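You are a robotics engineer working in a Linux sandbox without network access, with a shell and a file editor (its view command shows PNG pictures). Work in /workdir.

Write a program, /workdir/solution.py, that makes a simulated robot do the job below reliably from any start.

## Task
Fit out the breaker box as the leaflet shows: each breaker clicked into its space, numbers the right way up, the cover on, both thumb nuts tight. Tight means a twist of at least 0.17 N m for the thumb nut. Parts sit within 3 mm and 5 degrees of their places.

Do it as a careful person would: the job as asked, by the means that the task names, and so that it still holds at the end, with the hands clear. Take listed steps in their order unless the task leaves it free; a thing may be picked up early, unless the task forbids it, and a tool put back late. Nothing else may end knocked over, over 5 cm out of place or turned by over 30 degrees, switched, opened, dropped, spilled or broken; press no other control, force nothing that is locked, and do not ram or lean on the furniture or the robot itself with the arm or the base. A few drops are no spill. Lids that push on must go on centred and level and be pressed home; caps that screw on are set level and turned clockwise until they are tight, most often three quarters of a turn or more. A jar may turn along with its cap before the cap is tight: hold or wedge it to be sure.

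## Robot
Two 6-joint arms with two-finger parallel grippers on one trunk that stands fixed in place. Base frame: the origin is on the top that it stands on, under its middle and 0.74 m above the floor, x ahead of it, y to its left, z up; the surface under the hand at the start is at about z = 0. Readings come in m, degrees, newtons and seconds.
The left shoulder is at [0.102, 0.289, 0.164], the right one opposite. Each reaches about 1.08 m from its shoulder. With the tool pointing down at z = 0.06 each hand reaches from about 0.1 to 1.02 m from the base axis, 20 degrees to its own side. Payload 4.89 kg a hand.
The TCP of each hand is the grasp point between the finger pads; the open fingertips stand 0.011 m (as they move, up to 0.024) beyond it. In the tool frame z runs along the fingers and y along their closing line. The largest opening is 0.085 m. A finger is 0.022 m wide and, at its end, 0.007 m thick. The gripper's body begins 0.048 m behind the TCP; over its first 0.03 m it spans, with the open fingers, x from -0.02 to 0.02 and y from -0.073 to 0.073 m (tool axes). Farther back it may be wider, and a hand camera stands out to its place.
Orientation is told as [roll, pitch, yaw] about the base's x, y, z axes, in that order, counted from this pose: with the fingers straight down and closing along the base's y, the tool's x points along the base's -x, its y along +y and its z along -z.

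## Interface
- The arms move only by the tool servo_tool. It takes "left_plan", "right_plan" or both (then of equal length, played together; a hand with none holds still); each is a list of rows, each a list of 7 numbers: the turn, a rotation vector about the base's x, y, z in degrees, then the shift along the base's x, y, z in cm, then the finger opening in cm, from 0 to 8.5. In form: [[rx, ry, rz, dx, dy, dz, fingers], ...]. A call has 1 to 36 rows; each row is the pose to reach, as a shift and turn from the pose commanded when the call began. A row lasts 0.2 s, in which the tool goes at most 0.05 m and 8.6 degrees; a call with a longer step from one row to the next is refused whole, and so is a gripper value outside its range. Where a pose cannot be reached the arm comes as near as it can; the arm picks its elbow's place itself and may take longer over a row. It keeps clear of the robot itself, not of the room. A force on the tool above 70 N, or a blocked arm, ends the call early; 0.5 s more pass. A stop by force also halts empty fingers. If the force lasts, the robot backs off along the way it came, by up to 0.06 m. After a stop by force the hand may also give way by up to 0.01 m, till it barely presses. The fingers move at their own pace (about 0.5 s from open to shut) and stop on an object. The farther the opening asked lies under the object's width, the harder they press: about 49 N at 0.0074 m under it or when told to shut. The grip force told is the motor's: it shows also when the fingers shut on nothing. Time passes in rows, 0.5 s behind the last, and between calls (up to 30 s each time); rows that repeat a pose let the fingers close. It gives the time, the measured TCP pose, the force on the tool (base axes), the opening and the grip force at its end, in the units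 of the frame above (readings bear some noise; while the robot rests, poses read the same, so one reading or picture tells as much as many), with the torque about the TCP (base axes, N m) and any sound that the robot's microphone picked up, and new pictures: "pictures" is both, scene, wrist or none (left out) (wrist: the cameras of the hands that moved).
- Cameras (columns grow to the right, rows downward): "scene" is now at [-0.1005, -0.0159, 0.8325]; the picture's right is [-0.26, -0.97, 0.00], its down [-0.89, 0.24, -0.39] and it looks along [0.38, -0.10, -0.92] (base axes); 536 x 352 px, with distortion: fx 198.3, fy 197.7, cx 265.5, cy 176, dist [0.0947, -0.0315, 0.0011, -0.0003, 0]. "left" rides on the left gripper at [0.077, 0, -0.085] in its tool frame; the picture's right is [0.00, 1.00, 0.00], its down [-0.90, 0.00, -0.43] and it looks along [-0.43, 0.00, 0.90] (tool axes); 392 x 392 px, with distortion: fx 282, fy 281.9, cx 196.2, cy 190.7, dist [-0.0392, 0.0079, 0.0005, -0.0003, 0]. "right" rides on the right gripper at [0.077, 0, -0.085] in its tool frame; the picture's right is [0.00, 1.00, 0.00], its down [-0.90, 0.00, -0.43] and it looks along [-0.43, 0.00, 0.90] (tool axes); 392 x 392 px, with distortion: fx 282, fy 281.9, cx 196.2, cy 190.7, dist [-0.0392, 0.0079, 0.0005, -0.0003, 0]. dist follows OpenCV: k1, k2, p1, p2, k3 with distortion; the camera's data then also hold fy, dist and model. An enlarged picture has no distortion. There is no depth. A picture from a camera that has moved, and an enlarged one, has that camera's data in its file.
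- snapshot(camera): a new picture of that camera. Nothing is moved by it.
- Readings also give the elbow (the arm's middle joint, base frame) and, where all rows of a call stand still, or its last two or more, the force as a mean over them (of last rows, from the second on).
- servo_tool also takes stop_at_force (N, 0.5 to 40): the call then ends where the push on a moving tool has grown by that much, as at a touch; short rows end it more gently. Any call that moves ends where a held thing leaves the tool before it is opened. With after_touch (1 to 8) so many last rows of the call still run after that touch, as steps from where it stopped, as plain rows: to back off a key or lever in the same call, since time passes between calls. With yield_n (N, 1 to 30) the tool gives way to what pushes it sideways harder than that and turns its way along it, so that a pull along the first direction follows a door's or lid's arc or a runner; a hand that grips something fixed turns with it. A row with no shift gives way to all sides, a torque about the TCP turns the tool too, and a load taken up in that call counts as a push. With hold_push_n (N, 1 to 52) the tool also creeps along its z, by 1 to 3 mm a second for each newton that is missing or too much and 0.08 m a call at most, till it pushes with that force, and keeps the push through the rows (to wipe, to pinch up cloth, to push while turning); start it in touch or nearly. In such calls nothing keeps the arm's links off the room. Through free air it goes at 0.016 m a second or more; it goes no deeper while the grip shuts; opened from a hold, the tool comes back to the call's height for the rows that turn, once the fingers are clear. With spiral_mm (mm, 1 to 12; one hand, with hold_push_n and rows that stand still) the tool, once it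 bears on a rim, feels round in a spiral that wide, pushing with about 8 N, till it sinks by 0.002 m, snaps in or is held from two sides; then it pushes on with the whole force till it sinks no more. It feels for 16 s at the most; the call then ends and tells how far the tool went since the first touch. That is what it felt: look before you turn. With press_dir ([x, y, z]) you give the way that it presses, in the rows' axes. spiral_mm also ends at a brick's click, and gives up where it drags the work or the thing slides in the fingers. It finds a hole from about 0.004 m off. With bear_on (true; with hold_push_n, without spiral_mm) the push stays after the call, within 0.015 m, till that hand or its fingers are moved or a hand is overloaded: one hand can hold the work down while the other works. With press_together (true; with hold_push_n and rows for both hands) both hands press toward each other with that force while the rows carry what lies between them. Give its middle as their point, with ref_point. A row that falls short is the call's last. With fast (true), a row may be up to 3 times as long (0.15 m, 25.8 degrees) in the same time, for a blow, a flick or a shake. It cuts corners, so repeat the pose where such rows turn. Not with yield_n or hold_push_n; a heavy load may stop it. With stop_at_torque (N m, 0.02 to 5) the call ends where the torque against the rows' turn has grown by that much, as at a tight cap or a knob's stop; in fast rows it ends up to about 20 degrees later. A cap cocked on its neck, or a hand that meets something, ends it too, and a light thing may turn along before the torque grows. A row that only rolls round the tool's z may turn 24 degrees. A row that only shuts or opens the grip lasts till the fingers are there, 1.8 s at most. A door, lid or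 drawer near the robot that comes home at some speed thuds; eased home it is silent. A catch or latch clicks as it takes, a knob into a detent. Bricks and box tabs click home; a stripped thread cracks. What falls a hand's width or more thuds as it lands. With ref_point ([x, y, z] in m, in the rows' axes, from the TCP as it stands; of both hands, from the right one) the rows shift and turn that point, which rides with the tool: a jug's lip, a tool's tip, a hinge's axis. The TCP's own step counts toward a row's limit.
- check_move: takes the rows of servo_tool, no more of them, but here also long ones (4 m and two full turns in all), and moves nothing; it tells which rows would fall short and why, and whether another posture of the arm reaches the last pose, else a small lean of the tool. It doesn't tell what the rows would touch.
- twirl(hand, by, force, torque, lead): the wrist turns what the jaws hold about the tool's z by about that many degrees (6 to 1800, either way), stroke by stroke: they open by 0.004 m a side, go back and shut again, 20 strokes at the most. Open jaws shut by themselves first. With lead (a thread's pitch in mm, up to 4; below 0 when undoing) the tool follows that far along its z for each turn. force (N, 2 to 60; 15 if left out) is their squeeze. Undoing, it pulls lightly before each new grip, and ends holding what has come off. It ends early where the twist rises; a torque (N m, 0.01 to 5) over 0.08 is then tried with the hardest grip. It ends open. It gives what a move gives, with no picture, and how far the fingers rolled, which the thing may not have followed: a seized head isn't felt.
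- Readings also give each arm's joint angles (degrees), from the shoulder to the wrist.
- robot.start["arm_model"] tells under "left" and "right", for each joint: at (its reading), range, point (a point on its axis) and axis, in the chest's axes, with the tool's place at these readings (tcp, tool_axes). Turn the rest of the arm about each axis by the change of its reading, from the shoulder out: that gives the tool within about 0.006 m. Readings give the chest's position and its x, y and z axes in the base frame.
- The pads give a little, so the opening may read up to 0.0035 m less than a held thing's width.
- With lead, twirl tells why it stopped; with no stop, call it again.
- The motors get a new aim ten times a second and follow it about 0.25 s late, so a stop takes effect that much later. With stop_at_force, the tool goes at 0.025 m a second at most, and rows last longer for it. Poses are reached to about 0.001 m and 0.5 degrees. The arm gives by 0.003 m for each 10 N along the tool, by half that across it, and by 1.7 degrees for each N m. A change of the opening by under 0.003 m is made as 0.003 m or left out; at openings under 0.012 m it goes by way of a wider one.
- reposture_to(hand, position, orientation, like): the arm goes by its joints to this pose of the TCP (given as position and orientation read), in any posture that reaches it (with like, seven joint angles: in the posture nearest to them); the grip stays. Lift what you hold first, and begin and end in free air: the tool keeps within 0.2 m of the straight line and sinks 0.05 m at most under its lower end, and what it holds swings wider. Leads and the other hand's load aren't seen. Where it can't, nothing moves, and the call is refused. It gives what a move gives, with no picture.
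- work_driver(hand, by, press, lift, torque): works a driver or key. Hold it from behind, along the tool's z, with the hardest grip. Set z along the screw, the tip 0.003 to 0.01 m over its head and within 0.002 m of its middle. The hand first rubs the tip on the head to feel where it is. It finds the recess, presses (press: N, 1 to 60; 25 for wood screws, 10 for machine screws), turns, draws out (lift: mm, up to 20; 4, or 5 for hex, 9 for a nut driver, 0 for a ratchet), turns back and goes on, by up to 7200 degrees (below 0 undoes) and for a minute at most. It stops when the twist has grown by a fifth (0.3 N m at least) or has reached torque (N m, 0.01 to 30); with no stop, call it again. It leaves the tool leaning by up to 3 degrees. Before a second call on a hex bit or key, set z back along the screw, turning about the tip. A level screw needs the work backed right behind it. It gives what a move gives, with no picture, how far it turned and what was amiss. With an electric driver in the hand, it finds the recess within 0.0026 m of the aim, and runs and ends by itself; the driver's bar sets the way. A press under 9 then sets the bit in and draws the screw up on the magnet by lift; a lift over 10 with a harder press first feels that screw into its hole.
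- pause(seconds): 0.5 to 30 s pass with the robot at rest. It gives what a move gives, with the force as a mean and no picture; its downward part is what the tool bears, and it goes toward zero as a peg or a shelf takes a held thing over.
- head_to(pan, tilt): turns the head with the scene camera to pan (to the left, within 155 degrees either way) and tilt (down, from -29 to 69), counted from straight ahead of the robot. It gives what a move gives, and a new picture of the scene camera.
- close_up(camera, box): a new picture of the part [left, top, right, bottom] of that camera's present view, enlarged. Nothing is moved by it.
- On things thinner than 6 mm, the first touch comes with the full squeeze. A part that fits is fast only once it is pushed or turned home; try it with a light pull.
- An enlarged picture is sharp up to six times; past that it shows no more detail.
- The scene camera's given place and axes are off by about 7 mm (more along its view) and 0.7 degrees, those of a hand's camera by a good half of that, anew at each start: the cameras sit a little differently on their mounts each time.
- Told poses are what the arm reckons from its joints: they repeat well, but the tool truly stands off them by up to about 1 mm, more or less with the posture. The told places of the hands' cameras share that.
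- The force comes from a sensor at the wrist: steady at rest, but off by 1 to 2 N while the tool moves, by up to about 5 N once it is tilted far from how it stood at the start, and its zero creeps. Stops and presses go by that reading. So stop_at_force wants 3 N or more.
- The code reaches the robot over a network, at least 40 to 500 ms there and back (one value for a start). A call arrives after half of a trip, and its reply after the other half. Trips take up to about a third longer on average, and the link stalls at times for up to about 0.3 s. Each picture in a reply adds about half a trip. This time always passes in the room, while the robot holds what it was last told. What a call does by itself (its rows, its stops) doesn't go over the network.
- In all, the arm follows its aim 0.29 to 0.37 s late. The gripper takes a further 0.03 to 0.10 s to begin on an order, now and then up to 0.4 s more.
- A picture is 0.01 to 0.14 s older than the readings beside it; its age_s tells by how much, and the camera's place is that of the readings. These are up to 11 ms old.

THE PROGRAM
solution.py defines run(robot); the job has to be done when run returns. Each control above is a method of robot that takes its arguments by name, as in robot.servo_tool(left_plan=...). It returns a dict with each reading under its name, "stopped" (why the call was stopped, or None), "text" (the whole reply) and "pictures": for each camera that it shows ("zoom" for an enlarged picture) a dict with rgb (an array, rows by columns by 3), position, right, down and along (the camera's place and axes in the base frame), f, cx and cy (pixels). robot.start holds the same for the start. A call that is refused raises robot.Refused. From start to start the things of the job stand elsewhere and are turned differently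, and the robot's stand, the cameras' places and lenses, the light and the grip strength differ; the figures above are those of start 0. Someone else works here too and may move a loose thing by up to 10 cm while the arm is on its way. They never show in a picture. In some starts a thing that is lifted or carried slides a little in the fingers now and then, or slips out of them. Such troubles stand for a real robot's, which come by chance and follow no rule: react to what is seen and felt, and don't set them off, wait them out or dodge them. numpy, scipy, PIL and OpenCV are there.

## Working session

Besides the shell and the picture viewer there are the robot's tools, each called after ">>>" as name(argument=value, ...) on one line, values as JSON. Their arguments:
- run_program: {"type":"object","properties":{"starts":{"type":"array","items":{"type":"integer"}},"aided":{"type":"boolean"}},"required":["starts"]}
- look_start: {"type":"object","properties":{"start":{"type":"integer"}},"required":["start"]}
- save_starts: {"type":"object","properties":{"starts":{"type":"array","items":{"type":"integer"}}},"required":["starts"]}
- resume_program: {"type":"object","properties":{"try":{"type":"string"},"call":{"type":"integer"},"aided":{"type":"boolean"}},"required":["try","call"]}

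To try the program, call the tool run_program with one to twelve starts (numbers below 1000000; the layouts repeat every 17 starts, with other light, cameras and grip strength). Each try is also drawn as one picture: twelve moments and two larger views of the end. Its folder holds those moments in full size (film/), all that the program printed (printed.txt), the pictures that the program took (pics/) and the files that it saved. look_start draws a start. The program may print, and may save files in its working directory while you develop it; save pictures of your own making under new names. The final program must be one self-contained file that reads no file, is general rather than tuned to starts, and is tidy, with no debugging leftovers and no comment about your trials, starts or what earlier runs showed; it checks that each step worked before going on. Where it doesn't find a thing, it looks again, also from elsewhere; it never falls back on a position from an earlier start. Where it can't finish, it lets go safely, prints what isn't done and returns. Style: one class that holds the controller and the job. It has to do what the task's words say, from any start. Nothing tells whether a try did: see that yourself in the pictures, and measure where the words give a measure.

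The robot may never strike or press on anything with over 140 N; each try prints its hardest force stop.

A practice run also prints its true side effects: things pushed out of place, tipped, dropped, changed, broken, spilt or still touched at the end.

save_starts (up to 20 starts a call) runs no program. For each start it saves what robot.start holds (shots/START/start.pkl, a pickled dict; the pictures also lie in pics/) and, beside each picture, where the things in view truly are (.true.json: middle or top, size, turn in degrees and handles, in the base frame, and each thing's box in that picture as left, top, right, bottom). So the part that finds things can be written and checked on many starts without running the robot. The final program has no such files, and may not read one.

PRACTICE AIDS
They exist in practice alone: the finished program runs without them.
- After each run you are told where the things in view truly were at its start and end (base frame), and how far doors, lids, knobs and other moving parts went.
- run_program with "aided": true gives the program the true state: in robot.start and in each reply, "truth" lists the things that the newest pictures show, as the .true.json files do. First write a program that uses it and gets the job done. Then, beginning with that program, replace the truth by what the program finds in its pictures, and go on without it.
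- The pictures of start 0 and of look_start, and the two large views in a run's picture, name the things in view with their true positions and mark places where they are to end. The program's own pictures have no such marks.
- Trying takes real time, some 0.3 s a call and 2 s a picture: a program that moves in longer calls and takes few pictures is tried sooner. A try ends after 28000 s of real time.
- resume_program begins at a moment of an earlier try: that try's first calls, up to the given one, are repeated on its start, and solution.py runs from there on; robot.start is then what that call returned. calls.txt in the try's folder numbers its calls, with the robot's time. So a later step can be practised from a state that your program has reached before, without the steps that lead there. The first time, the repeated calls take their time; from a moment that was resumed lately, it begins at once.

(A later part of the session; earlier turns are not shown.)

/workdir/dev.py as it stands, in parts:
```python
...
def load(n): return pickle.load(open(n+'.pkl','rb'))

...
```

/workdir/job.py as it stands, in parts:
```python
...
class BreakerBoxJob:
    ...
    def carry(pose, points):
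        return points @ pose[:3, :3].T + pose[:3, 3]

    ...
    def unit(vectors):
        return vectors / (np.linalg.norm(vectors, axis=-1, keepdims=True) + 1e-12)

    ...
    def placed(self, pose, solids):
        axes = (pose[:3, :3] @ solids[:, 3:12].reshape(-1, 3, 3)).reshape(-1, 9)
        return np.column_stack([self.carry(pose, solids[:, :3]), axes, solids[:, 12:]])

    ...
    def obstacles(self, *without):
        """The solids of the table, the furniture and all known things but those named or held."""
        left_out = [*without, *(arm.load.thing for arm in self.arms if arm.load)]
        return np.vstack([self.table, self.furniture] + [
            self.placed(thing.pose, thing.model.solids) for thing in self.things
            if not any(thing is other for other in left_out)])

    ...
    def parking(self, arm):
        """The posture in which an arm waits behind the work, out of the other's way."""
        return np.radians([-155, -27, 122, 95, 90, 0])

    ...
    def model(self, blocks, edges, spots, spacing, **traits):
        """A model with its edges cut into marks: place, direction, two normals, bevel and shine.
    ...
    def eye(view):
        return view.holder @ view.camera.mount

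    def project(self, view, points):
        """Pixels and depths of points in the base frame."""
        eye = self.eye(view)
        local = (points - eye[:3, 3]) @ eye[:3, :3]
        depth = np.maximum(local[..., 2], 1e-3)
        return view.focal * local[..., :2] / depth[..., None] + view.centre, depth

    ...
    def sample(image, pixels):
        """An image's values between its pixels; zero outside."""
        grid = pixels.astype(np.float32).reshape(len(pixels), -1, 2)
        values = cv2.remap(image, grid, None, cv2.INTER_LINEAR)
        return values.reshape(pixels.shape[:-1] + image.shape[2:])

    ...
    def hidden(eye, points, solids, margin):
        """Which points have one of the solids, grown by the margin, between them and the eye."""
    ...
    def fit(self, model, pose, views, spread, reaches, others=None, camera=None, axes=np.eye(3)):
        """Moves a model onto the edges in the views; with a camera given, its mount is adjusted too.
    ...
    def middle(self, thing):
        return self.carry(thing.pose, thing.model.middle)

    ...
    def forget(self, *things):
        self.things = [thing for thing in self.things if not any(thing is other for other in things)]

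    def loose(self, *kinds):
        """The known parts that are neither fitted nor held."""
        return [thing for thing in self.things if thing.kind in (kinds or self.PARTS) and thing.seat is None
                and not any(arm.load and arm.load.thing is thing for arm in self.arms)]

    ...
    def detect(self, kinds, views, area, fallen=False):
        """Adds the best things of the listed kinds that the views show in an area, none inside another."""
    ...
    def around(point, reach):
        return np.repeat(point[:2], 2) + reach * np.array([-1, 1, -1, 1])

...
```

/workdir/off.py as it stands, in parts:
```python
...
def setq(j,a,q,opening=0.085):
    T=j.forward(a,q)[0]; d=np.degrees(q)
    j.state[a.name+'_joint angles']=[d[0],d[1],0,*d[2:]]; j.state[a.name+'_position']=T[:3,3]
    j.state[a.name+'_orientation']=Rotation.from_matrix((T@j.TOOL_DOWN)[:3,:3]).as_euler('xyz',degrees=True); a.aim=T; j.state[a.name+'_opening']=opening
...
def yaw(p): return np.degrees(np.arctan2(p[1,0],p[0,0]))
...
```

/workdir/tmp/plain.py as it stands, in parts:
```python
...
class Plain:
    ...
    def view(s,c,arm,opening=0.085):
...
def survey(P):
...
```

```bash
cd /workdir && cat > tmp/e_print2.py <<'EOF'
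import pickle,numpy as np,cv2
R=pickle.load(open('/workdir/tmp/prints.pkl','rb'))
gx,gy=np.meshgrid(np.arange(-12,12.1,0.5),np.arange(-22,22.1,0.5),indexing='ij')
def reg(s,x=7,a=11.5,b=16.5): return (abs(gx)<=x)&(s*gy<=-a)&(s*gy>=-b)
def con(v,s,f):
    m=reg(s)
    if v['face']<0.3 or v['vis'][m].mean()<0.9: return None
    return f(v['tone'][m&v['vis']])
F={'std':np.std,'relstd':lambda t:t.std()/t.mean(),'p':lambda t:np.percentile(t,85)-np.percentile(t,15),'rel':lambda t:1-np.percentile(t,15)/np.percentile(t,85)}
for name,f in F.items():
  for kind in('ground-fault','single','double'):
    D=[]
    for k,r in enumerate(R):
        if r['kind']!=kind: continue
        c=[(con(v,1,f),con(v,-1,f)) for v in r['views']]; c=[x for x in c if None not in x]
        if c: D.append((*np.mean(c,0),k))
    D=np.array(D); d=D[:,0]-D[:,1]; q=np.log(D[:,0]/D[:,1])
    print(name,kind,len(D),'label',np.percentile(D[:,0],[0,1,5,50]).round(3),'other',np.percentile(D[:,1],[50,95,99,100]).round(3),'logratio',np.percentile(q,[0,1,5,20,50]).round(2),'neg',D[d<0,2].astype(int).tolist())
EOF
python tmp/e_print2.py
```

```text
std ground-fault 273 label [0.324 0.393 0.463 0.946] other [0.781 1.021 1.445 1.656] logratio [-0.9  -0.67 -0.45 -0.05  0.22] neg [1, 6, 10, 15, 17, 20, 36, 40, 44, 73, 77, 106, 124, 126, 158, 166, 170, 175, 199, 243, 247, 257, 258, 278, 313, 377, 386, 430, 464, 469, 547, 551, 564, 577, 602, 655, 661, 665, 732, 772, 785, 818, 822, 863, 865, 911, 914, 927, 931, 935, 936, 939, 961, 1054, 1062, 1064, 1158, 1195, 1239, 1247, 1319, 1362, 1377, 1381, 1385, 1417, 1431, 1483, 1488, 1492, 1494, 1495, 1509]
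std single 430 label [0.113 0.313 0.459 0.954] other [0.124 0.25  0.319 0.382] logratio [0.41 0.64 0.99 1.41 2.03] neg []
std double 84 label [0.395 0.397 0.496 1.079] other [0.134 0.284 0.307 0.361] logratio [1.09 1.14 1.29 1.54 1.92] neg []
relstd ground-fault 273 label [0.03  0.034 0.04  0.076] other [0.056 0.082 0.14  0.158] logratio [-0.82 -0.65 -0.38 -0.02  0.28] neg [6, 17, 20, 36, 40, 44, 73, 106, 124, 126, 158, 170, 199, 243, 247, 257, 313, 377, 386, 430, 464, 547, 551, 577, 602, 655, 661, 665, 732, 772, 818, 822, 863, 865, 911, 914, 927, 931, 935, 937, 961, 1054, 1062, 1064, 1158, 1195, 1239, 1247, 1319, 1362, 1381, 1385, 1417, 1431, 1483, 1492, 1494, 1495]
relstd single 430 label [0.007 0.029 0.04  0.075] other [0.016 0.035 0.045 0.058] logratio [-0.01  0.17  0.42  0.93  1.57] neg [495]
relstd double 84 label [0.033 0.036 0.041 0.088] other [0.018 0.039 0.049 0.049] logratio [0.53 0.58 0.74 1.03 1.44] neg []
p ground-fault 273 label [0.703 0.879 1.04  2.182] other [1.784 2.381 3.59  3.798] logratio [-1.01 -0.67 -0.5  -0.12  0.2 ] neg [1, 6, 10, 15, 17, 18, 20, 36, 40, 44, 73, 106, 124, 126, 158, 166, 170, 175, 199, 209, 243, 278, 281, 313, 325, 342, 377, 386, 430, 464, 547, 551, 564, 577, 602, 655, 661, 665, 732, 772, 782, 818, 822, 863, 865, 911, 914, 927, 931, 935, 936, 937, 939, 961, 1004, 1054, 1062, 1158, 1195, 1239, 1247, 1319, 1362, 1377, 1381, 1385, 1417, 1431, 1462, 1483, 1488, 1492, 1494, 1495]
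p single 430 label [0.129 0.676 0.991 2.203] other [0.261 0.54  0.707 0.888] logratio [-0.1   0.66  1.04  1.47  2.11] neg [832]
p double 84 label [0.799 0.869 1.051 2.557] other [0.289 0.639 0.689 0.809] logratio [0.98 1.16 1.29 1.56 2.  ] neg []
rel ground-fault 273 label [0.058 0.071 0.084 0.159] other [0.123 0.174 0.287 0.309] logratio [-0.84 -0.65 -0.42 -0.08  0.25] neg [6, 10, 15, 17, 20, 36, 40, 44, 73, 106, 124, 126, 158, 166, 170, 175, 199, 209, 243, 278, 281, 313, 377, 386, 430, 464, 547, 551, 577, 602, 655, 661, 665, 732, 772, 782, 818, 822, 863, 865, 911, 914, 927, 931, 935, 936, 937, 939, 961, 1004, 1054, 1062, 1158, 1195, 1239, 1247, 1319, 1362, 1377, 1381, 1385, 1417, 1431, 1483, 1492, 1494, 1495]
rel single 430 label [0.008 0.058 0.084 0.159] other [0.034 0.072 0.097 0.118] logratio [-0.59  0.2   0.48  0.96  1.58] neg [495, 832]
rel double 84 label [0.064 0.071 0.088 0.186] other [0.038 0.081 0.104 0.107] logratio [0.4  0.5  0.72 1.01 1.46] neg []
```

```bash
cd /workdir && cat > tmp/e_print3.py <<'EOF'
import pickle,numpy as np,cv2
R=pickle.load(open('/workdir/tmp/prints.pkl','rb'))
V=[v for r in R if r['kind']=='ground-fault' for v in r['views'] if v['face']>0.3 and v['vis'].mean()>0.9]
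print(len(V),np.percentile([v['res'] for v in V],[0,10,50,90,100]),np.percentile([v['face'] for v in V],[0,10,50,90,100]))
rng=np.random.default_rng(0); S=[V[i]['rgb'] for i in rng.choice(len(V),41,replace=False)]
M=np.mean([v['rgb'] for v in V],0).astype(np.uint8); S=[M]+S
S=[cv2.resize(s[:,:,::-1],None,fx=2.6,fy=2.6,interpolation=cv2.INTER_CUBIC) for s in S]
cv2.imwrite('/workdir/tmp/prints.png',np.vstack([np.hstack(S[i:i+6]) for i in range(0,42,6)]))
T=np.mean([v['tone'] for v in V],0); np.set_printoptions(linewidth=250,precision=1,suppress=True)
print(np.arange(-22,22.1,1)); print(T[::2,::2][2:-2].round(1)[:, :15]); print(T[::2,::2][2:-2].round(1)[:, 30:])
EOF
python tmp/e_print3.py
```

```text
Traceback (most recent call last):
  File "/workdir/tmp/e_print3.py", line 4, in <module>
    print(len(V),np.percentile([v['res'] for v in V],[0,10,50,90,100]),np.percentile([v['face'] for v in V],[0,10,50,90,100]))
                 ~~~~~~~~~~~~~^^^^^^^^^^^^^^^^^^^^^^^^^^^^^^^^^^^^^^^^
IndexError: index -1 is out of bounds for axis 0 with size 0
```

View /workdir/tmp/prints.png

```text
The path /workdir/tmp/prints.png does not exist. Please provide a valid path.
```

```bash
cd /workdir && sed -i "s/v\['vis'\].mean()>0.9/v['vis'].mean()>0.6/" tmp/e_print3.py && python tmp/e_print3.py
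```

```text
540 [0.93121884 1.32728824 1.43024452 1.44945464 1.98811316] [0.30441609 0.61369597 0.88255418 0.93699409 0.99401548]
[-22. -21. -20. -19. -18. -17. -16. -15. -14. -13. -12. -11. -10.  -9.  -8.  -7.  -6.  -5.  -4.  -3.  -2.  -1.   0.   1.   2.   3.   4.   5.   6.   7.   8.   9.  10.  11.  12.  13.  14.  15.  16.  17.  18.  19.  20.  21.  22.]
[[12.2 12.8 13.2 13.3 13.3 13.3 13.3 13.4 13.4 13.3 13.3 13.2 13.1 12.9 12.8]
 [12.2 12.8 13.2 13.5 13.8 13.9 13.8 13.9 13.9 13.8 13.7 13.7 13.5 13.  12.8]
 [12.2 12.8 13.2 13.6 14.1 14.1 13.6 13.7 14.2 14.  13.7 13.9 13.7 13.  12.7]
 [12.2 12.8 13.2 13.6 14.2 13.8 12.3 12.2 13.5 13.6 12.7 13.3 13.7 13.  12.7]
 [12.2 12.8 13.2 13.7 14.2 13.7 12.  11.9 12.4 12.8 12.1 12.8 13.6 13.  12.6]
 [12.2 12.8 13.2 13.7 14.2 13.8 12.6 12.9 12.5 11.8 11.8 13.1 13.6 12.9 12.5]
 [12.2 12.8 13.2 13.7 14.2 14.1 13.2 13.1 12.8 12.1 12.5 13.6 13.6 12.8 12.4]
 [12.2 12.8 13.3 13.7 14.2 14.1 12.8 12.1 12.1 11.9 12.1 13.3 13.6 12.8 12.4]
 [12.2 12.8 13.3 13.7 14.2 13.8 12.3 12.5 13.  12.7 11.9 12.8 13.5 12.8 12.4]
 [12.2 12.8 13.3 13.7 14.3 14.  12.6 12.2 12.4 12.2 12.  13.1 13.5 12.8 12.3]
 [12.3 12.8 13.3 13.7 14.3 14.4 13.8 13.1 12.8 12.8 13.2 13.8 13.6 12.8 12.3]
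 [12.3 12.8 13.3 13.7 14.3 14.5 14.4 14.2 14.2 14.1 14.1 14.  13.6 12.8 12.4]
 [12.3 12.8 13.3 13.7 14.3 14.3 13.8 13.8 14.1 14.2 14.2 14.  13.6 12.8 12.4]
 [12.3 12.8 13.3 13.7 14.3 14.1 12.9 12.1 12.6 13.3 13.7 13.9 13.6 12.8 12.5]
 [12.3 12.9 13.3 13.7 14.3 14.3 13.4 11.7 11.4 11.7 12.1 13.3 13.6 12.9 12.5]
 [12.3 12.9 13.3 13.7 14.3 14.4 13.7 11.9 11.5 11.5 11.6 13.2 13.6 12.9 12.6]
 [12.3 12.8 13.3 13.7 14.3 14.2 12.9 11.6 11.8 12.5 13.1 13.8 13.7 13.  12.7]
 [12.3 12.8 13.3 13.7 14.3 14.1 13.2 13.1 13.6 14.  14.1 14.1 13.8 13.1 12.8]
 [12.2 12.8 13.2 13.7 14.2 14.3 14.1 14.2 14.2 14.2 14.2 14.1 13.7 13.1 12.8]
 [12.2 12.8 13.2 13.5 13.8 13.9 13.8 13.8 13.8 13.7 13.7 13.6 13.4 13.  12.9]
 [12.2 12.8 13.2 13.3 13.3 13.3 13.3 13.3 13.2 13.2 13.2 13.1 13.1 13.  13. ]]
[[12.9 13.  13.1 13.1 13.2 13.3 13.3 13.3 13.3 13.3 13.3 13.3 13.3 12.9 12.1]
 [12.8 12.9 13.  13.1 13.2 13.3 13.3 13.3 13.3 13.4 13.3 13.3 13.3 12.9 12.2]
 [12.7 12.8 12.9 13.  13.1 13.2 13.2 13.3 13.3 13.3 13.4 13.3 13.3 12.9 12.2]
 [12.6 12.7 12.8 12.9 13.  13.1 13.2 13.2 13.3 13.3 13.3 13.3 13.2 12.9 12.2]
 [12.5 12.6 12.7 12.8 13.  13.1 13.2 13.3 13.3 13.4 13.3 13.3 13.2 12.9 12.2]
 [12.3 12.5 12.6 12.7 13.  13.4 13.6 13.7 13.7 13.6 13.4 13.3 13.2 12.9 12.2]
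 [12.2 12.3 12.5 12.6 13.1 13.8 14.1 14.2 14.2 13.9 13.5 13.2 13.1 12.9 12.3]
 [12.  12.2 12.3 12.5 13.1 13.9 14.3 14.4 14.4 14.  13.5 13.2 13.1 12.9 12.3]
 [11.9 12.1 12.2 12.4 13.1 13.9 14.4 14.4 14.4 14.1 13.5 13.2 13.1 12.9 12.3]
 [11.8 12.  12.2 12.4 13.  13.9 14.4 14.4 14.4 14.1 13.4 13.1 13.1 12.8 12.3]
 [11.7 12.  12.1 12.3 13.  13.9 14.4 14.5 14.4 14.1 13.4 13.1 13.1 12.8 12.3]
 [11.8 12.  12.1 12.3 13.  13.9 14.4 14.5 14.4 14.1 13.4 13.1 13.1 12.8 12.3]
 [11.8 12.1 12.2 12.4 13.  14.  14.4 14.5 14.4 14.1 13.4 13.1 13.1 12.8 12.3]
 [11.9 12.1 12.2 12.4 13.  13.9 14.3 14.4 14.3 14.  13.4 13.1 13.1 12.8 12.3]
 [12.  12.2 12.3 12.5 13.  13.6 13.9 14.  13.9 13.7 13.3 13.1 13.1 12.8 12.3]
 [12.1 12.3 12.5 12.6 12.8 13.1 13.3 13.3 13.3 13.3 13.2 13.1 13.1 12.8 12.2]
 [12.3 12.5 12.6 12.7 12.8 12.9 12.9 13.  13.  13.1 13.1 13.2 13.2 12.9 12.2]
 [12.5 12.6 12.7 12.8 12.9 12.9 12.9 13.  13.1 13.1 13.2 13.2 13.2 12.9 12.2]
 [12.6 12.7 12.8 12.9 13.  13.  13.  13.1 13.2 13.2 13.2 13.3 13.2 12.9 12.2]
 [12.7 12.8 12.9 13.  13.1 13.1 13.1 13.2 13.2 13.3 13.3 13.3 13.3 12.9 12.2]
 [12.8 12.9 13.  13.  13.1 13.1 13.2 13.2 13.3 13.3 13.3 13.3 13.3 12.9 12.2]]
```

View /workdir/tmp/prints.png

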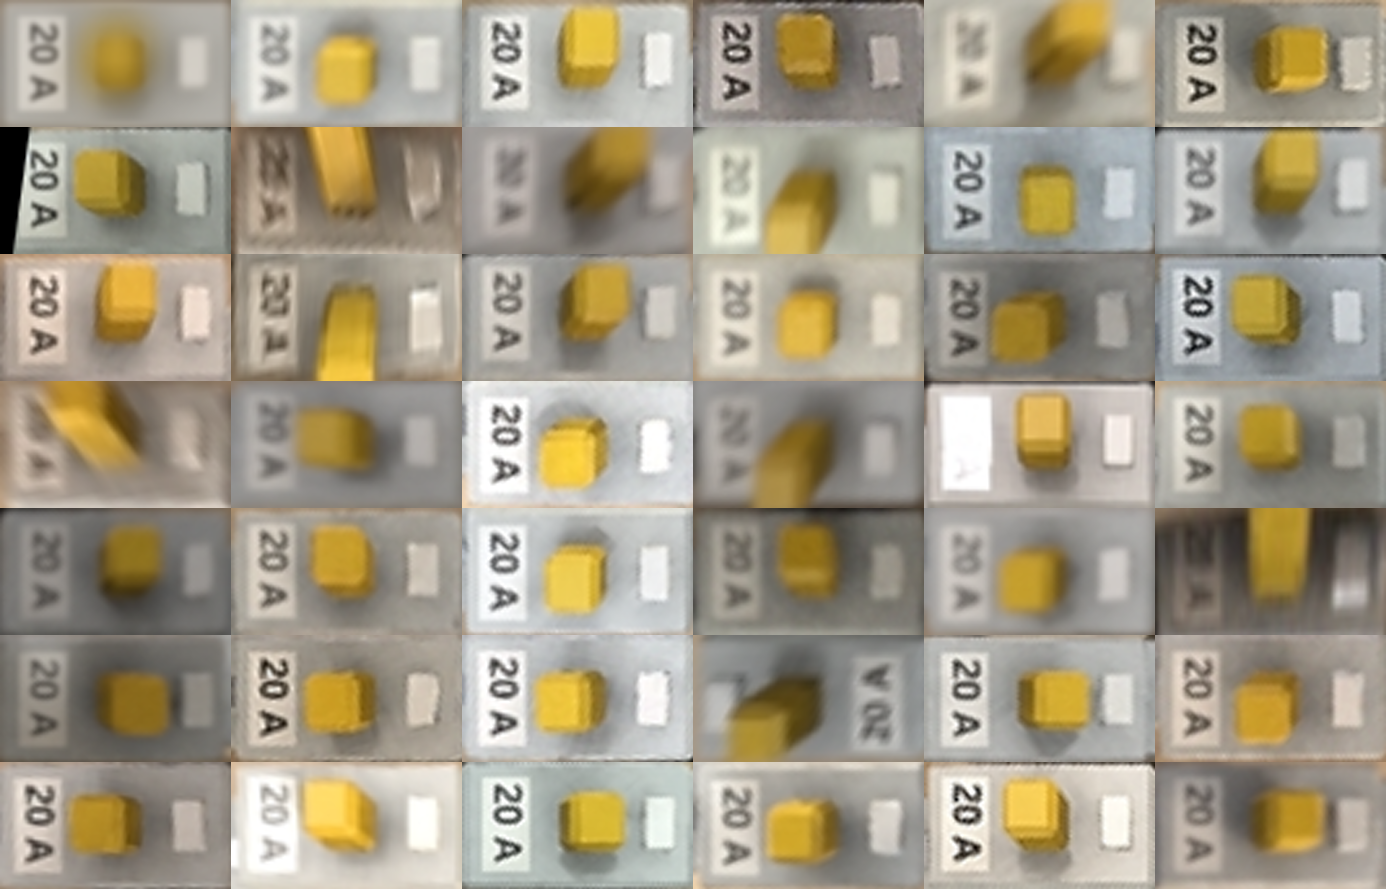

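```bash
cd /workdir && cat > tmp/e_print4.py <<'EOF'
import pickle,numpy as np,cv2
R=pickle.load(open('/workdir/tmp/prints.pkl','rb'))
gx,gy=np.meshgrid(np.arange(-12,12.1,0.5),np.arange(-22,22.1,0.5),indexing='ij')
bad=[]
for x,a,b in((3,13,16),(4,13,16),(3,13.5,15.5),(4,12,16)):
  m=(abs(gx)<=x)&(gy>=a)&(gy<=b); n=m[::-1,::-1]
  for kind,s in(('ground-fault',1),('single',-1),('double',-1)):
    D=[]
    for k,r in enumerate(R):
        if r['kind']!=kind: continue
        c=[s*np.log(v['tone'][m].mean()/v['tone'][n].mean()) for v in r['views'] if v['face']>0.3 and v['vis'][m|n].all()]
        if c: D.append((np.mean(c),k,len(c)))
    D=np.array(D); print((x,a,b),kind,len(D),np.percentile(D[:,0],[0,1,2,5,20,50]).round(3),'low',[(int(k),round(d,3),int(c)) for d,k,c in D if d<0.04])
    if x==3 and a==13: bad+=[int(k) for d,k,c in D if d<0.04]
S=[]
for k in bad:
    r=R[k]; print(k,r['run'],r['kind'],r['tilt'],r['ids'],r['sups'],[round(v['face'],2) for v in r['views']])
    for v in (r['views']*2)[:2]:
        s=cv2.resize(v['rgb'][:,:,::-1],None,fx=2.6,fy=2.6,interpolation=cv2.INTER_CUBIC); cv2.putText(s,str(k),(3,14),0,0.5,(0,0,255),1); S.append(s)
while len(S)%6: S.append(S[0]*0)
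cv2.imwrite('/workdir/tmp/prints.png',np.vstack([np.hstack(S[i:i+6]) for i in range(0,len(S),6)]))
EOF
python tmp/e_print4.py
```

```text
(3, 13, 16) ground-fault 277 [-0.225 -0.074 -0.009  0.009  0.058  0.097] low [(17, np.float64(-0.002), 1), (40, np.float64(0.039), 2), (106, np.float64(0.008), 2), (158, np.float64(-0.012), 2), (170, np.float64(0.015), 2), (199, np.float64(0.038), 2), (239, np.float64(0.028), 1), (243, np.float64(-0.0), 2), (257, np.float64(0.026), 1), (377, np.float64(-0.091), 1), (430, np.float64(0.038), 2), (464, np.float64(-0.007), 1), (470, np.float64(-0.068), 1), (577, np.float64(0.039), 2), (602, np.float64(0.006), 2), (661, np.float64(0.029), 1), (732, np.float64(0.022), 2), (786, np.float64(0.038), 2), (818, np.float64(0.008), 2), (880, np.float64(0.036), 2), (911, np.float64(0.006), 2), (927, np.float64(0.037), 2), (931, np.float64(0.037), 2), (937, np.float64(-0.225), 1), (1054, np.float64(0.022), 1), (1064, np.float64(0.019), 1), (1239, np.float64(0.029), 2), (1247, np.float64(0.033), 2), (1319, np.float64(0.005), 1), (1362, np.float64(0.016), 2), (1425, np.float64(-0.18), 1), (1428, np.float64(0.031), 2), (1483, np.float64(-0.023), 1), (1487, np.float64(0.009), 2)]
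(3, 13, 16) single 458 [0.184 0.291 0.306 0.338 0.423 0.495] low []
(3, 13, 16) double 85 [0.37  0.402 0.41  0.428 0.464 0.504] low []
(4, 13, 16) ground-fault 276 [-0.225 -0.077 -0.008  0.018  0.066  0.105] low [(17, np.float64(-0.009), 1), (106, np.float64(0.011), 2), (158, np.float64(-0.008), 2), (170, np.float64(0.02), 2), (239, np.float64(0.021), 1), (243, np.float64(0.004), 2), (257, np.float64(0.025), 1), (377, np.float64(-0.105), 1), (464, np.float64(0.014), 1), (470, np.float64(-0.068), 1), (602, np.float64(0.01), 2), (661, np.float64(0.028), 1), (732, np.float64(0.028), 2), (818, np.float64(0.014), 2), (911, np.float64(0.012), 2), (931, np.float64(0.039), 2), (937, np.float64(-0.225), 1), (1054, np.float64(0.032), 1), (1064, np.float64(0.026), 1), (1239, np.float64(0.026), 2), (1247, np.float64(0.04), 2), (1319, np.float64(0.01), 1), (1362, np.float64(0.019), 2), (1425, np.float64(-0.187), 1), (1483, np.float64(-0.009), 1), (1487, np.float64(0.02), 2)]
(4, 13, 16) single 450 [0.184 0.27  0.291 0.326 0.414 0.488] low []
(4, 13, 16) double 85 [0.353 0.381 0.39  0.41  0.447 0.486] low []
(3, 13.5, 15.5) ground-fault 284 [-0.219 -0.079 -0.002  0.019  0.067  0.105] low [(17, np.float64(-0.007), 1), (106, np.float64(0.025), 2), (158, np.float64(0.0), 2), (170, np.float64(0.02), 2), (239, np.float64(0.03), 1), (243, np.float64(0.004), 2), (257, np.float64(0.034), 1), (371, np.float64(0.019), 1), (377, np.float64(-0.108), 2), (464, np.float64(0.003), 1), (470, np.float64(-0.073), 1), (577, np.float64(0.039), 2), (602, np.float64(0.011), 2), (661, np.float64(0.038), 1), (732, np.float64(0.032), 2), (786, np.float64(0.04), 2), (818, np.float64(0.009), 2), (911, np.float64(0.014), 2), (937, np.float64(-0.219), 1), (1054, np.float64(0.039), 1), (1064, np.float64(0.024), 1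), (1239, np.float64(0.032), 2), (1247, np.float64(0.033), 2), (1319, np.float64(0.012), 1), (1362, np.float64(0.027), 2), (1425, np.float64(-0.177), 1), (1428, np.float64(0.038), 2), (1483, np.float64(-0.009), 1), (1487, np.float64(0.015), 2)]
(3, 13.5, 15.5) single 472 [0.178 0.282 0.301 0.33  0.419 0.49 ] low []
(3, 13.5, 15.5) double 85 [0.362 0.393 0.4   0.412 0.456 0.499] low []
(4, 12, 16) ground-fault 270 [-0.241 -0.067 -0.025  0.002  0.048  0.09 ] low [(6, np.float64(0.018), 2), (8, np.float64(0.028), 1), (17, np.float64(0.004), 1), (20, np.float64(0.038), 2), (40, np.float64(0.032), 2), (106, np.float64(-0.021), 2), (158, np.float64(-0.03), 2), (170, np.float64(0.008), 2), (199, np.float64(0.028), 2), (239, np.float64(0.015), 1), (243, np.float64(-0.008), 2), (257, np.float64(0.008), 1), (342, np.float64(0.04), 1), (377, np.float64(-0.071), 1), (430, np.float64(0.03), 2), (435, np.float64(0.04), 2), (464, np.float64(-0.011), 1), (470, np.float64(-0.065), 1), (577, np.float64(0.027), 2), (602, np.float64(-0.002), 2), (661, np.float64(0.024), 1), (732, np.float64(0.001), 2), (818, np.float64(-0.001), 2), (880, np.float64(0.017), 2), (911, np.float64(-0.01), 2), (927, np.float64(0.03), 2), (931, np.float64(0.028), 2), (937, np.float64(-0.241), 1), (961, np.float64(0.038), 2), (1054, np.float64(0.005), 1), (1064, np.float64(0.013), 1), (1195, np.float64(0.038), 2), (1239, np.float64(0.019), 2), (1247, np.float64(0.034), 2), (1319, np.float64(0.01), 1), (1362, np.float64(-0.001), 2), (1425, np.float64(-0.187), 1), (1428, np.float64(0.022), 2), (1483, np.float64(-0.028), 1), (1487, np.float64(0.016), 2)]
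(4, 12, 16) single 428 [0.193 0.282 0.298 0.329 0.412 0.492] low []
(4, 12, 16) double 84 [0.362 0.387 0.393 0.417 0.45  0.488] low []
17 021_start17 ground-fault 0 [53, 54] 0.65/252 0.69/273 0.64/291 [np.float64(0.61), np.float64(0.72)]
40 021_start19 ground-fault 0 [44, 45] 0.73/313 0.73/312 0.65/312 [np.float64(0.82), np.float64(0.88)]
106 021_start22 ground-fault 0 [100, 101] 0.78/322 0.77/321 0.73/321 [np.float64(0.88), np.float64(0.82)]
158 021_start25 ground-fault 0 [91, 92] 0.81/284 0.82/285 0.71/285 [np.float64(0.89), np.float64(0.88)]
170 021_start28 ground-fault 0 [38, 39] 0.72/305 0.71/305 0.80/305 [np.float64(0.89), np.float64(0.83)]
199 021_start29 ground-fault 0 [30, 31] 0.77/304 0.77/305 0.67/305 [np.float64(0.88), np.float64(0.88)]
239 021_start31 ground-fault 0 [24, 25] 0.78/335 0.78/335 0.69/345 [np.float64(0.65), np.float64(0.52)]
243 021_start31 ground-fault 0 [30, 31] 0.77/306 0.75/307 0.65/307 [np.float64(0.89), np.float64(0.89)]
257 021_start31 ground-fault 90 [57, 58] 0.82/257 0.82/257 0.78/255 [np.float64(-0.26), np.float64(0.33)]
377 022_start37 ground-fault 0 [64, 65] 0.58/328 0.60/331 0.61/331 [np.float64(0.81), np.float64(0.89)]
430 022_start39 ground-fault 0 [70, 71] 0.85/357 0.85/361 0.75/361 [np.float64(0.82), np.float64(0.83)]
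464 022_start40 ground-fault 90 [74, 75] 0.78/181 0.79/182 0.93/181 [np.float64(-0.07), np.float64(0.52)]
470 022_start40 ground-fault 90 [101, 102] 0.83/322 0.83/323 0.84/321 [np.float64(0.16), np.float64(0.31)]
577 022_start47 ground-fault 0 [30, 31] 0.85/325 0.85/325 0.75/328 [np.float64(0.89), np.float64(0.94)]
602 022_start48 ground-fault 0 [31, 32] 0.66/299 0.64/299 0.74/299 [np.float64(0.89), np.float64(0.89)]
661 022_start50 ground-fault 90 [50, 51] 0.83/290 0.84/291 0.82/282 [np.float64(-0.27), np.float64(0.31)]
732 028_start214 ground-fault 0 [40, 41] 0.78/311 0.78/311 0.67/311 [np.float64(0.83), np.float64(0.88)]
786 028_start216 ground-fault 0 [63, 64] 0.76/283 0.76/283 0.61/283 [np.float64(0.89), np.float64(0.94)]
818 028_start218 ground-fault 0 [30, 31] 0.70/294 0.69/293 0.84/293 [np.float64(0.89), np.float64(0.89)]
880 028_start221 ground-fault 0 [19, 20] 0.63/254 0.66/253 0.77/253 [np.float64(0.97), np.float64(0.89)]
911 028_start222 ground-fault 0 [46, 47] 0.66/283 0.65/283 0.63/283 [np.float64(0.89), np.float64(0.88)]
927 028_start223 ground-fault 0 [36, 37] 0.74/365 0.74/365 0.68/365 [np.float64(0.83), np.float64(0.88)]
931 028_start223 ground-fault 0 [42, 43] 0.75/310 0.75/309 0.66/309 [np.float64(0.83), np.float64(0.88)]
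937 028_start223 ground-fault 87 [61, 62] 0.72/279 0.72/278 0.75/279 [np.float64(0.46), np.float64(-0.36)]
1054 035_start312 ground-fault 90 [36, 37] 0.78/182 0.77/182 0.91/182 [np.float64(-0.06), np.float64(0.53)]
1064 035_start312 ground-fault 90 [68, 69] 0.89/280 0.89/282 0.85/283 [np.float64(-0.37), np.float64(0.31)]
1239 036_start320 ground-fault 0 [28, 29] 0.69/321 0.69/321 0.79/321 [np.float64(0.83), np.float64(0.58)]
1247 036_start320 ground-fault 0 [39, 40] 0.83/297 0.82/297 0.72/297 [np.float64(0.89), np.float64(0.89)]
1319 036_start322 ground-fault 90 [57, 58] 0.88/292 0.89/293 0.82/289 [np.float64(-0.26), np.float64(0.32)]
1362 036_start324 ground-fault 0 [47, 48] 0.73/282 0.74/283 0.72/283 [np.float64(0.89), np.float64(0.89)]
1425 036_start327 ground-fault 90 [31, 32] 0.88/298 0.88/300 0.87/312 [np.float64(0.31), np.float64(-0.01)]
1428 036_start327 ground-fault 0 [36, 37] 0.67/274 0.65/281 0.76/281 [np.float64(0.88), np.float64(0.94)]
1483 036_start329 ground-fault 90 [49, 50] 0.75/227 0.77/224 0.86/224 [np.float64(0.13), np.float64(0.58)]
1487 036_start329 ground-fault 16 [62, 63] 0.61/319 0.61/323 0.69/324 [np.float64(0.91), np.float64(0.71)]
```

View /workdir/tmp/prints.png

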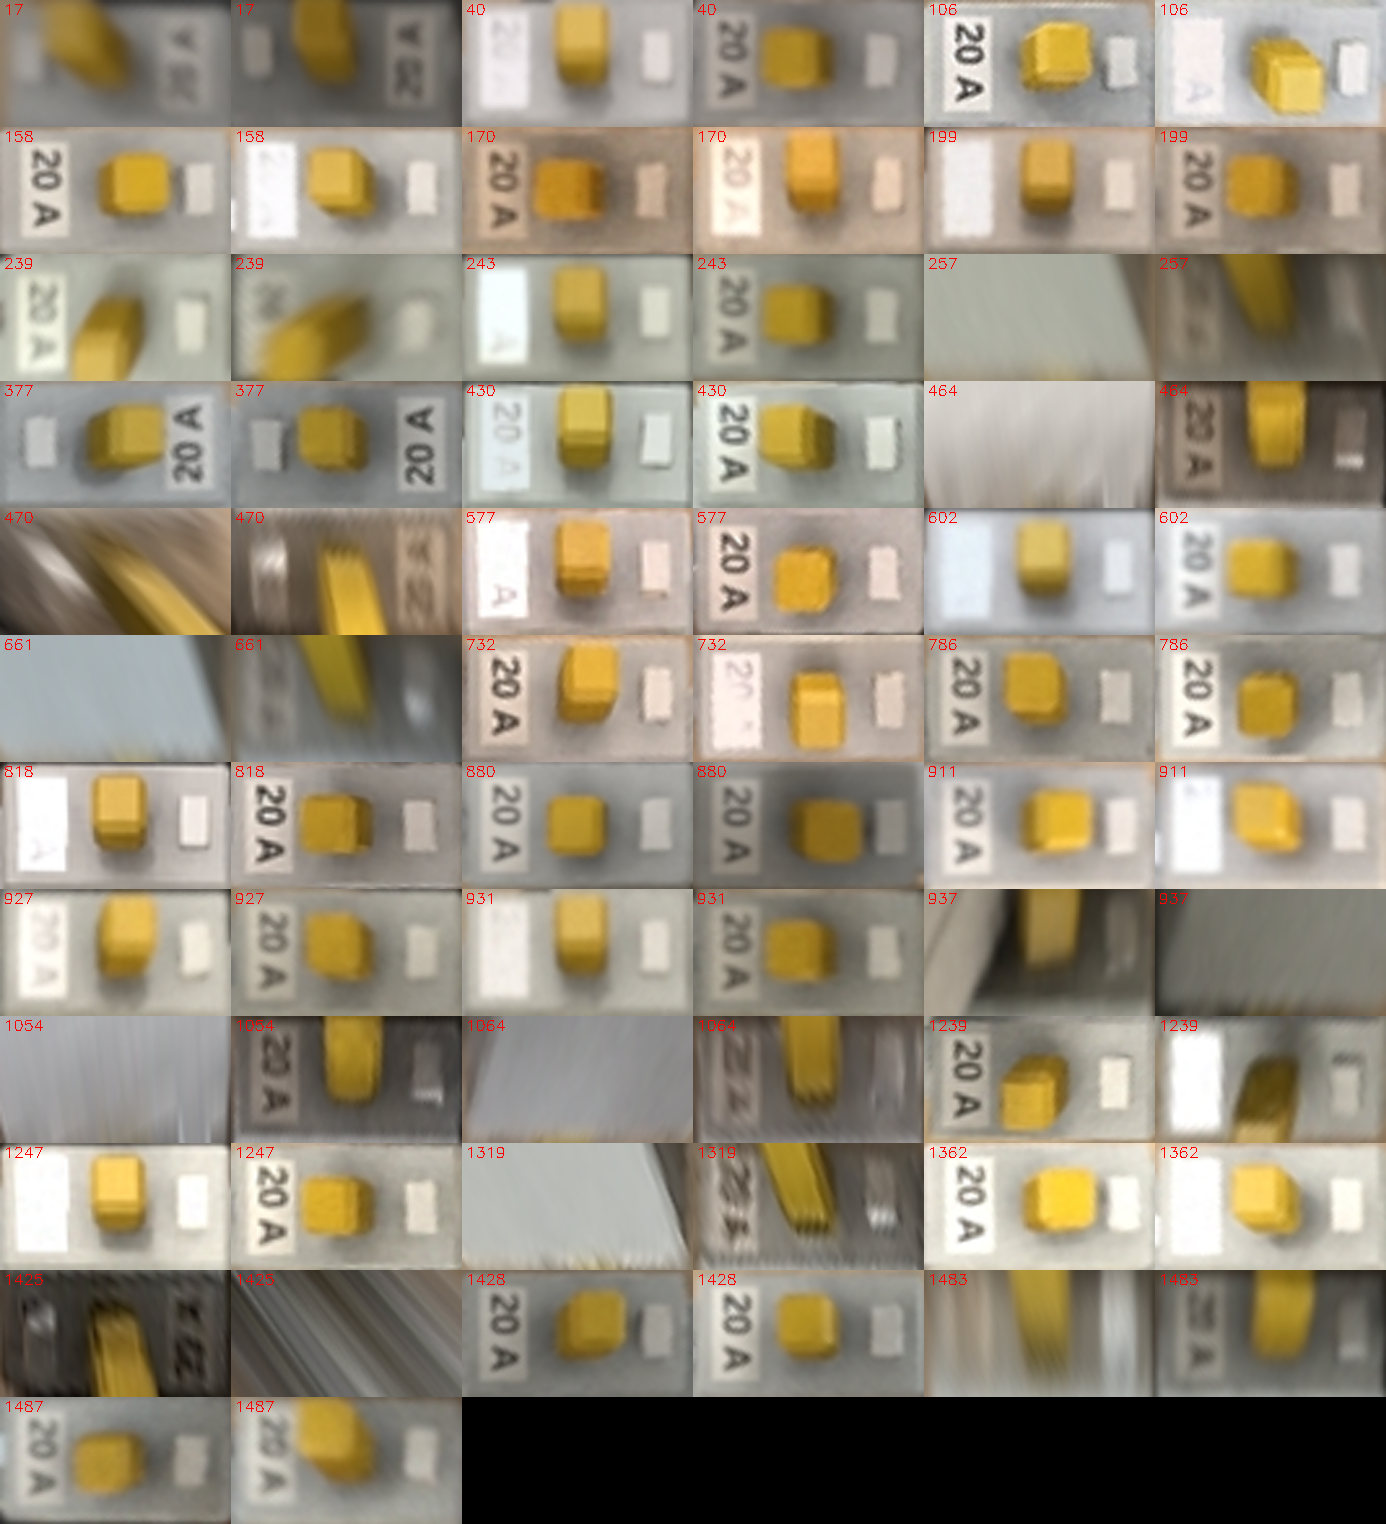

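```bash
cd /workdir && cat > tmp/e_print5.py <<'EOF'
from plain import *
P=Plain('037_start343'); survey(P); j=P.j; arm=j.arms[0]
gx,gy=np.meshgrid(np.arange(-12,12.1,0.5),np.arange(-22,22.1,0.5),indexing='ij')
G=np.dstack([gx,gy,np.full(gx.shape,60.)])/1000; out=[]; keep=[]
for cs,n in(((109,111),2),((254,256),1),((378,380),1),((233,235),1),((87,89),3)):
    views=[P.view(c,arm) for c in cs]; setq(j,arm,j.parking(arm)); e=j.eye(views[0]); c=e[:3,3]+e[:3,2]*(0.03-e[2,3])/e[2,2]
    j.forget(*j.loose()); T=j.detect(['ground-fault']*n,views,j.around(c,0.12))
    for t in T:
        others=j.obstacles(t); model=t.model
        pose,s,_=j.fit(model,t.pose,views,model.spread,(6,5,4,3,2,1.5),others)
        a,b=(j.fit(model,g,views,model.spread,(2,1.5,1.2),others) for g in(pose,pose@model.twin))
        print(cs,j.middle(t),'yaw %.0f'%yaw(a[0]),'%.2f %.2f'%(a[1],b[1])); pose=a[0]
        rec=dict(run='343',kind='ground-fault',tilt=0,ids=cs,sups='0/0 %.2f/0 %.2f/0'%(a[1],b[1]),views=[],pose=pose,others=others)
        for v in views:
            Q=j.carry(pose,G); px,dep=j.project(v,Q); eye=j.eye(v)[:3,3]
            vis=(px>3).all(2)&(px<v.size-4).all(2); flat=Q.reshape(-1,3)
            for S,mg in ((j.placed(pose,model.solids),-0.0004),(others,0.0005),(v.robot,0.002)): vis&=~j.hidden(eye,flat,S,mg).reshape(vis.shape)
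            rec['views'].append(dict(tone=j.sample(v.tone,px)[...,0],rgb=j.sample(v.rgb,px),vis=vis,face=j.unit(eye-Q[24,44])@pose[:3,2],res=v.focal/dep[24,44]/1000))
        out.append(rec)
pickle.dump(out,open('/workdir/tmp/prints343.pkl','wb'))
EOF
time PYTHONPATH=$PYTHONPATH:/workdir/tmp OMP_NUM_THREADS=1 python tmp/e_print5.py
cat > tmp/e_print6.py <<'EOF'
import pickle,numpy as np,cv2,itertools
R=pickle.load(open('/workdir/tmp/prints.pkl','rb')); n0=len(R); R+=pickle.load(open('/workdir/tmp/prints343.pkl','rb'))
def ix(P): P=np.array(P,float); return (np.round((P[:,0]+12)*2).astype(int),np.round((P[:,1]+22)*2).astype(int))
pr=lambda a,b:list(itertools.product(a,b))
A=pr((-8,8),(-17.5,-16,-14,-12,-10.5))+pr((-6,-4,4,6),(-17.5,))
A2=pr((-8,8),(-17,-15,-13,-11))+pr((-6.5,6.5),(-17.5,))
B=pr((-3,-1.5,0,1.5,3),(14,15.5))
B2=pr((-3,0,3),(14,15.5))
bad=[]
for name,Z in(('A',A),('A2',A2),('B',B),('A+B',A+B),('A2+B2',A2+B2),('A+B2',A+B2)):
  m=ix(Z); n=ix(-np.array(Z))
  for kind in('ground-fault','single','double'):
    D=[]
    for k,r in enumerate(R):
        if r['kind']!=kind: continue
        c=[np.log(v['tone'][m]/v['tone'][n].clip(1)).mean() for v in r['views'] if v['face']>0.3 and (v['vis'][m]&v['vis'][n]).all()]
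        if c: D.append((np.mean(c),k,len(c)))
    D=np.array(D); print(name,kind,len(D),np.percentile(D[:,0],[0,1,2,5,20,50]).round(3),'low',[(int(k),float(round(d,3))) for d,k,c in D if d<0.02 or k>=n0] if kind[0]=='g' else '')
EOF
python tmp/e_print6.py
```

```text
right 0.92 [ 0.264 -0.024  0.   ]
left 0.92 [ 0.264 -0.025  0.001]
(109, 111) [0.344 0.233 0.044] yaw 97 0.76 0.79
(109, 111) [0.337 0.291 0.044] yaw -83 0.76 0.74
(254, 256) [0.52  0.355 0.035] yaw 31 0.77 0.72
(378, 380) [0.52  0.356 0.035] yaw -149 0.75 0.84
(233, 235) [0.338 0.29  0.044] yaw -83 0.80 0.72
(87, 89) [0.24  0.17  0.044] yaw -83 0.85 0.77
(87, 89) [0.344 0.233 0.044] yaw 96 0.82 0.80
A ground-fault 271 [-0.117 -0.059 -0.035 -0.003  0.036  0.066] low [(68, -0.008), (73, -0.014), (77, -0.024), (78, -0.003), (126, -0.01), (147, 0.009), (272, 0.012), (310, 0.016), (377, -0.081), (386, 0.008), (470, -0.117), (501, 0.01), (551, -0.028), (564, -0.003), (735, 0.019), (785, 0.018), (797, 0.017), (1001, 0.014), (1158, -0.039), (1360, -0.109), (1393, 0.001), (1425, -0.05), (1431, -0.012), (1494, -0.0), (1521, 0.009), (1552, -0.01), (1553, 0.001), (1554, 0.001), (1555, -0.04), (1556, 0.045), (1557, 0.022)]
A single 396 [0.219 0.338 0.346 0.381 0.477 0.553] low 
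A double 78 [0.349 0.379 0.394 0.402 0.513 0.563] low 
A2 ground-fault 273 [-0.116 -0.055 -0.026 -0.002  0.037  0.067] low [(68, -0.004), (73, -0.008), (77, -0.02), (78, 0.008), (126, 0.002), (147, 0.013), (272, 0.009), (377, -0.084), (386, 0.01), (470, -0.116), (501, 0.018), (551, -0.004), (564, 0.007), (727, 0.016), (785, 0.008), (797, 0.02), (935, -0.002), (1001, 0.001), (1033, 0.013), (1158, -0.021), (1360, -0.108), (1393, -0.0), (1425, -0.037), (1431, -0.029), (1494, -0.005), (1521, 0.013), (1552, -0.003), (1553, -0.002), (1554, -0.001), (1555, -0.043), (1556, 0.047), (1557, 0.022)]
A2 single 409 [0.208 0.308 0.338 0.371 0.472 0.553] low 
A2 double 79 [0.309 0.356 0.381 0.401 0.509 0.555] low 
B ground-fault 292 [-0.217 -0.093 -0.031  0.018  0.072  0.116] low [(17, -0.015), (158, 0.008), (243, 0.009), (371, 0.005), (377, -0.122), (464, 0.016), (470, -0.064), (602, 0.015), (818, 0.019), (937, -0.217), (1319, 0.013), (1425, -0.183), (1483, -0.001), (1552, -0.066), (1553, 0.055), (1554, 0.021), (1555, -0.09), (1556, 0.108), (1557, 0.124), (1558, -0.024)]
B single 485 [-0.758 -0.707 -0.651 -0.617 -0.543 -0.481] low 
B double 86 [-0.634 -0.607 -0.594 -0.585 -0.528 -0.482] low 
A+B ground-fault 265 [-0.105 -0.073  0.013  0.051  0.071  0.086] low [(377, -0.098), (470, -0.095), (1425, -0.105), (1552, -0.023), (1553, 0.023), (1554, 0.009), (1555, -0.061), (1556, 0.071), (1557, 0.065)]
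A+B single 381 [-0.011  0.017  0.043  0.067  0.097  0.124] low 
A+B double 78 [0.029 0.048 0.058 0.07  0.101 0.13 ] low 
A2+B2 ground-fault 267 [-0.111 -0.075  0.008  0.046  0.074  0.093] low [(377, -0.111), (470, -0.096), (1425, -0.091), (1431, 0.007), (1552, -0.031), (1553, 0.023), (1554, 0.009), (1555, -0.067), (1556, 0.079), (1557, 0.064)]
A2+B2 single 393 [-0.017  0.028  0.07   0.098  0.134  0.17 ] low 
A2+B2 double 79 [0.035 0.062 0.086 0.105 0.143 0.177] low 
A+B2 ground-fault 265 [-0.103 -0.071  0.008  0.041  0.071  0.086] low [(377, -0.103), (470, -0.101), (1360, 0.009), (1425, -0.09), (1431, 0.012), (1552, -0.021), (1553, 0.02), (1554, 0.008), (1555, -0.06), (1556, 0.071), (1557, 0.056)]
A+B2 single 381 [0.085 0.103 0.13  0.164 0.208 0.247] low 
A+B2 double 78 [0.118 0.143 0.156 0.168 0.221 0.255] low 
real	0m14.041s
user	0m13.372s
sys	0m0.495s
```

```bash
cd /workdir/tmp && cat sub.py && python - <<'EOF'
from sub import *
f='../src/50_find.py'
import glob
print(glob.glob('../src/*'))
EOF
grep -n "def refit" -B3 -A20 ../src/*.py | head -60; grep -n "hover" ../runs/036_start331/log.txt | head -3; grep -n "plan \|hover\|grip v" ../runs/036_start331/log.txt | head -12 | cut -c1-200
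```

```text
def sub(f,a,b):
    f='/workdir/src/'+f; s=open(f).read(); assert s.count(a)==1,(f,a,s.count(a)); open(f,'w').write(s.replace(a,b))
def between(f,a,b,new):
    f='/workdir/src/'+f; s=open(f).read(); assert s.count(a)==1,(f,a,s.count(a)); i=s.index(a); k=s.index(b,i+1) if b else len(s); open(f,'w').write(s[:i]+new+s[k:])
['../src/30_look.py', '../src/80_job.py', '../src/70_handle.py', '../src/50_find.py', '../src/20_models.py', '../src/10_core.py', '../src/40_fit.py', '../src/60_grasp.py']
../src/50_find.py-128-        else:
../src/50_find.py-129-            self.find_near([kind], point)
../src/50_find.py-130-
../src/50_find.py:131:    def refit(self, thing, views, least=0.1):
../src/50_find.py-132-        """Fits a part anew to close views. Tells whether they confirm it; None if they show too little of it.
../src/50_find.py-133-
../src/50_find.py-134-        It may be the other way round, above all if it would else reach down into the table.
../src/50_find.py-135-        """
../src/50_find.py-136-        model, others = thing.model, self.obstacles(thing)
../src/50_find.py-137-        pose, support, count = self.fit(model, thing.pose, views, model.spread, (6, 5, 4, 3, 2, 1.5), others)
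../src/50_find.py-138-        if count < least * len(model.marks) * len(views):
../src/50_find.py-139-            return None
../src/50_find.py-140-        same, twin = (self.fit(model, guess, views, model.spread, (2, 1.5, 1.2), others)
../src/50_find.py-141-                      for guess in (pose, pose @ model.twin))
../src/50_find.py-142-        old, new = (share + 25 * min(0.0, self.lowest(model, guess) + 0.002) for guess, share, _ in (same, twin))
../src/50_find.py-143-        pose, support, _ = twin if new > old + 0.04 * (thing.sure and thing.kind in self.BREAKERS) else same
../src/50_find.py-144-        if support < 0.5:
../src/50_find.py-145-            return False
../src/50_find.py-146-        thing.pose, thing.sure = self.settled(model, pose), True
../src/50_find.py-147-        return True
../src/50_find.py-148-
../src/50_find.py-149-    def close_views(self, arm, thing):
../src/50_find.py-150-        size = np.linalg.norm(thing.model.solids[:, 12:14], axis=1).max()
../src/50_find.py-151-        views = self.look(arm, self.middle(thing), 0.17 + 1.1 * size, 2)
--
../src/70_handle.py-77-        """
../src/70_handle.py-78-        load, tool, model, before = arm.load, self.tool(arm), arm.load.thing.model, arm.load.pose
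../src/70_handle.py-79-
../src/70_handle.py:80:        def refit(looks, pose, reaches):
../src/70_handle.py-81-            return self.fit(looks, tool @ pose, [view], model.slack, reaches, axes=tool[:3, :3])
../src/70_handle.py-82-
../src/70_handle.py-83-        def improved(best, looks, turns):
../src/70_handle.py-84-            slips = itertools.product((-0.005, 0, 0.005), (0, 0.003, 0.006), turns)
../src/70_handle.py-85-            other = max((refit(looks, self.frame((x, 0, z), (0, turn, 0)) @ before, (4, 3, 2, 1.5, 1, 1))
../src/70_handle.py-86-                         for x, z, turn in slips), key=lambda result: result[1])
../src/70_handle.py-87-            return other if other[1] > best[1] + 0.04 else best
../src/70_handle.py-88-
../src/70_handle.py-89-        best = refit(load.looks, before, (2, 1.5, 1.2, 1, 1, 1))
../src/70_handle.py-90-        if best[1] < 0.9:
../src/70_handle.py-91-            best = improved(best, load.looks, [0])
../src/70_handle.py-92-        if best[1] < 0.7:
../src/70_handle.py-93-            best = improved(best, model, (-16, -8, 0, 8, 16))
../src/70_handle.py-94-            load.looks = self.as_seen(model, best[0], view, self.table) if best[1] > 0.6 else load.looks
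../src/70_handle.py-95-        if best[1] > 0.45:
../src/70_handle.py-96-            load.pose = np.linalg.inv(tool) @ best[0]
../src/70_handle.py-97-        return self.apart(before, load.pose)[0]
../src/70_handle.py-98-
../src/70_handle.py-99-    def present_grasp(self, arm):
../src/70_handle.py-100-        return Record(pose=np.linalg.inv(arm.load.pose), width=arm.load.grasp.width, cost=0)
15:   hover 0.99/133 v 22
22:   hover 0.95/97 v 27
29:   hover 0.94/160 v 32
10:[42 112s] plan left double@[103.6, 294.3, 32.9] tilt 87 w76 lean 34 to [491.0, 283.0] lean 30 up 0 cpu 1.5
14:[46 131s] plan left double@[104.0, 293.7, 32.9] tilt 87 w76 lean 34 to [491.0, 283.0] lean 30 up 0 cpu 1.2
15:   hover 0.99/133 v 22
16:   grip v23 0.96/64 marks 62 change [-1.0, -0.1, -0.2] [0.0, 0.0, -0.0] open 75.9
19:[61 158s] plan left double@[474.0, 313.4, 26.3] tilt 90 w44 lean 67 to [474.0, 313.0] lean 23 up 1 cpu 0.7
21:[65 164s] plan left double@[473.2, 313.0, 25.1] tilt 90 w76 lean 45 to [474.0, 313.0] lean 45 up 1 cpu 0.6
22:   hover 0.95/97 v 27
23:   grip v28 0.99/54 marks 53 change [0.1, -0.0, 0.1] [-0.0, -0.0, 0.0] open 75.9
26:[80 189s] plan left double@[474.1, 312.7, 34.7] tilt 0 w44 lean 0 SEAT cpu 0.0
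28:[84 194s] plan left double@[474.4, 312.7, 34.5] tilt 0 w44 lean 0 SEAT cpu 0.0
29:   hover 0.94/160 v 32
30:   grip v33 0.85/167 marks 164 change [0.2, -0.0, 0.1] [0.0, -0.0, -0.0] open 43.9
```

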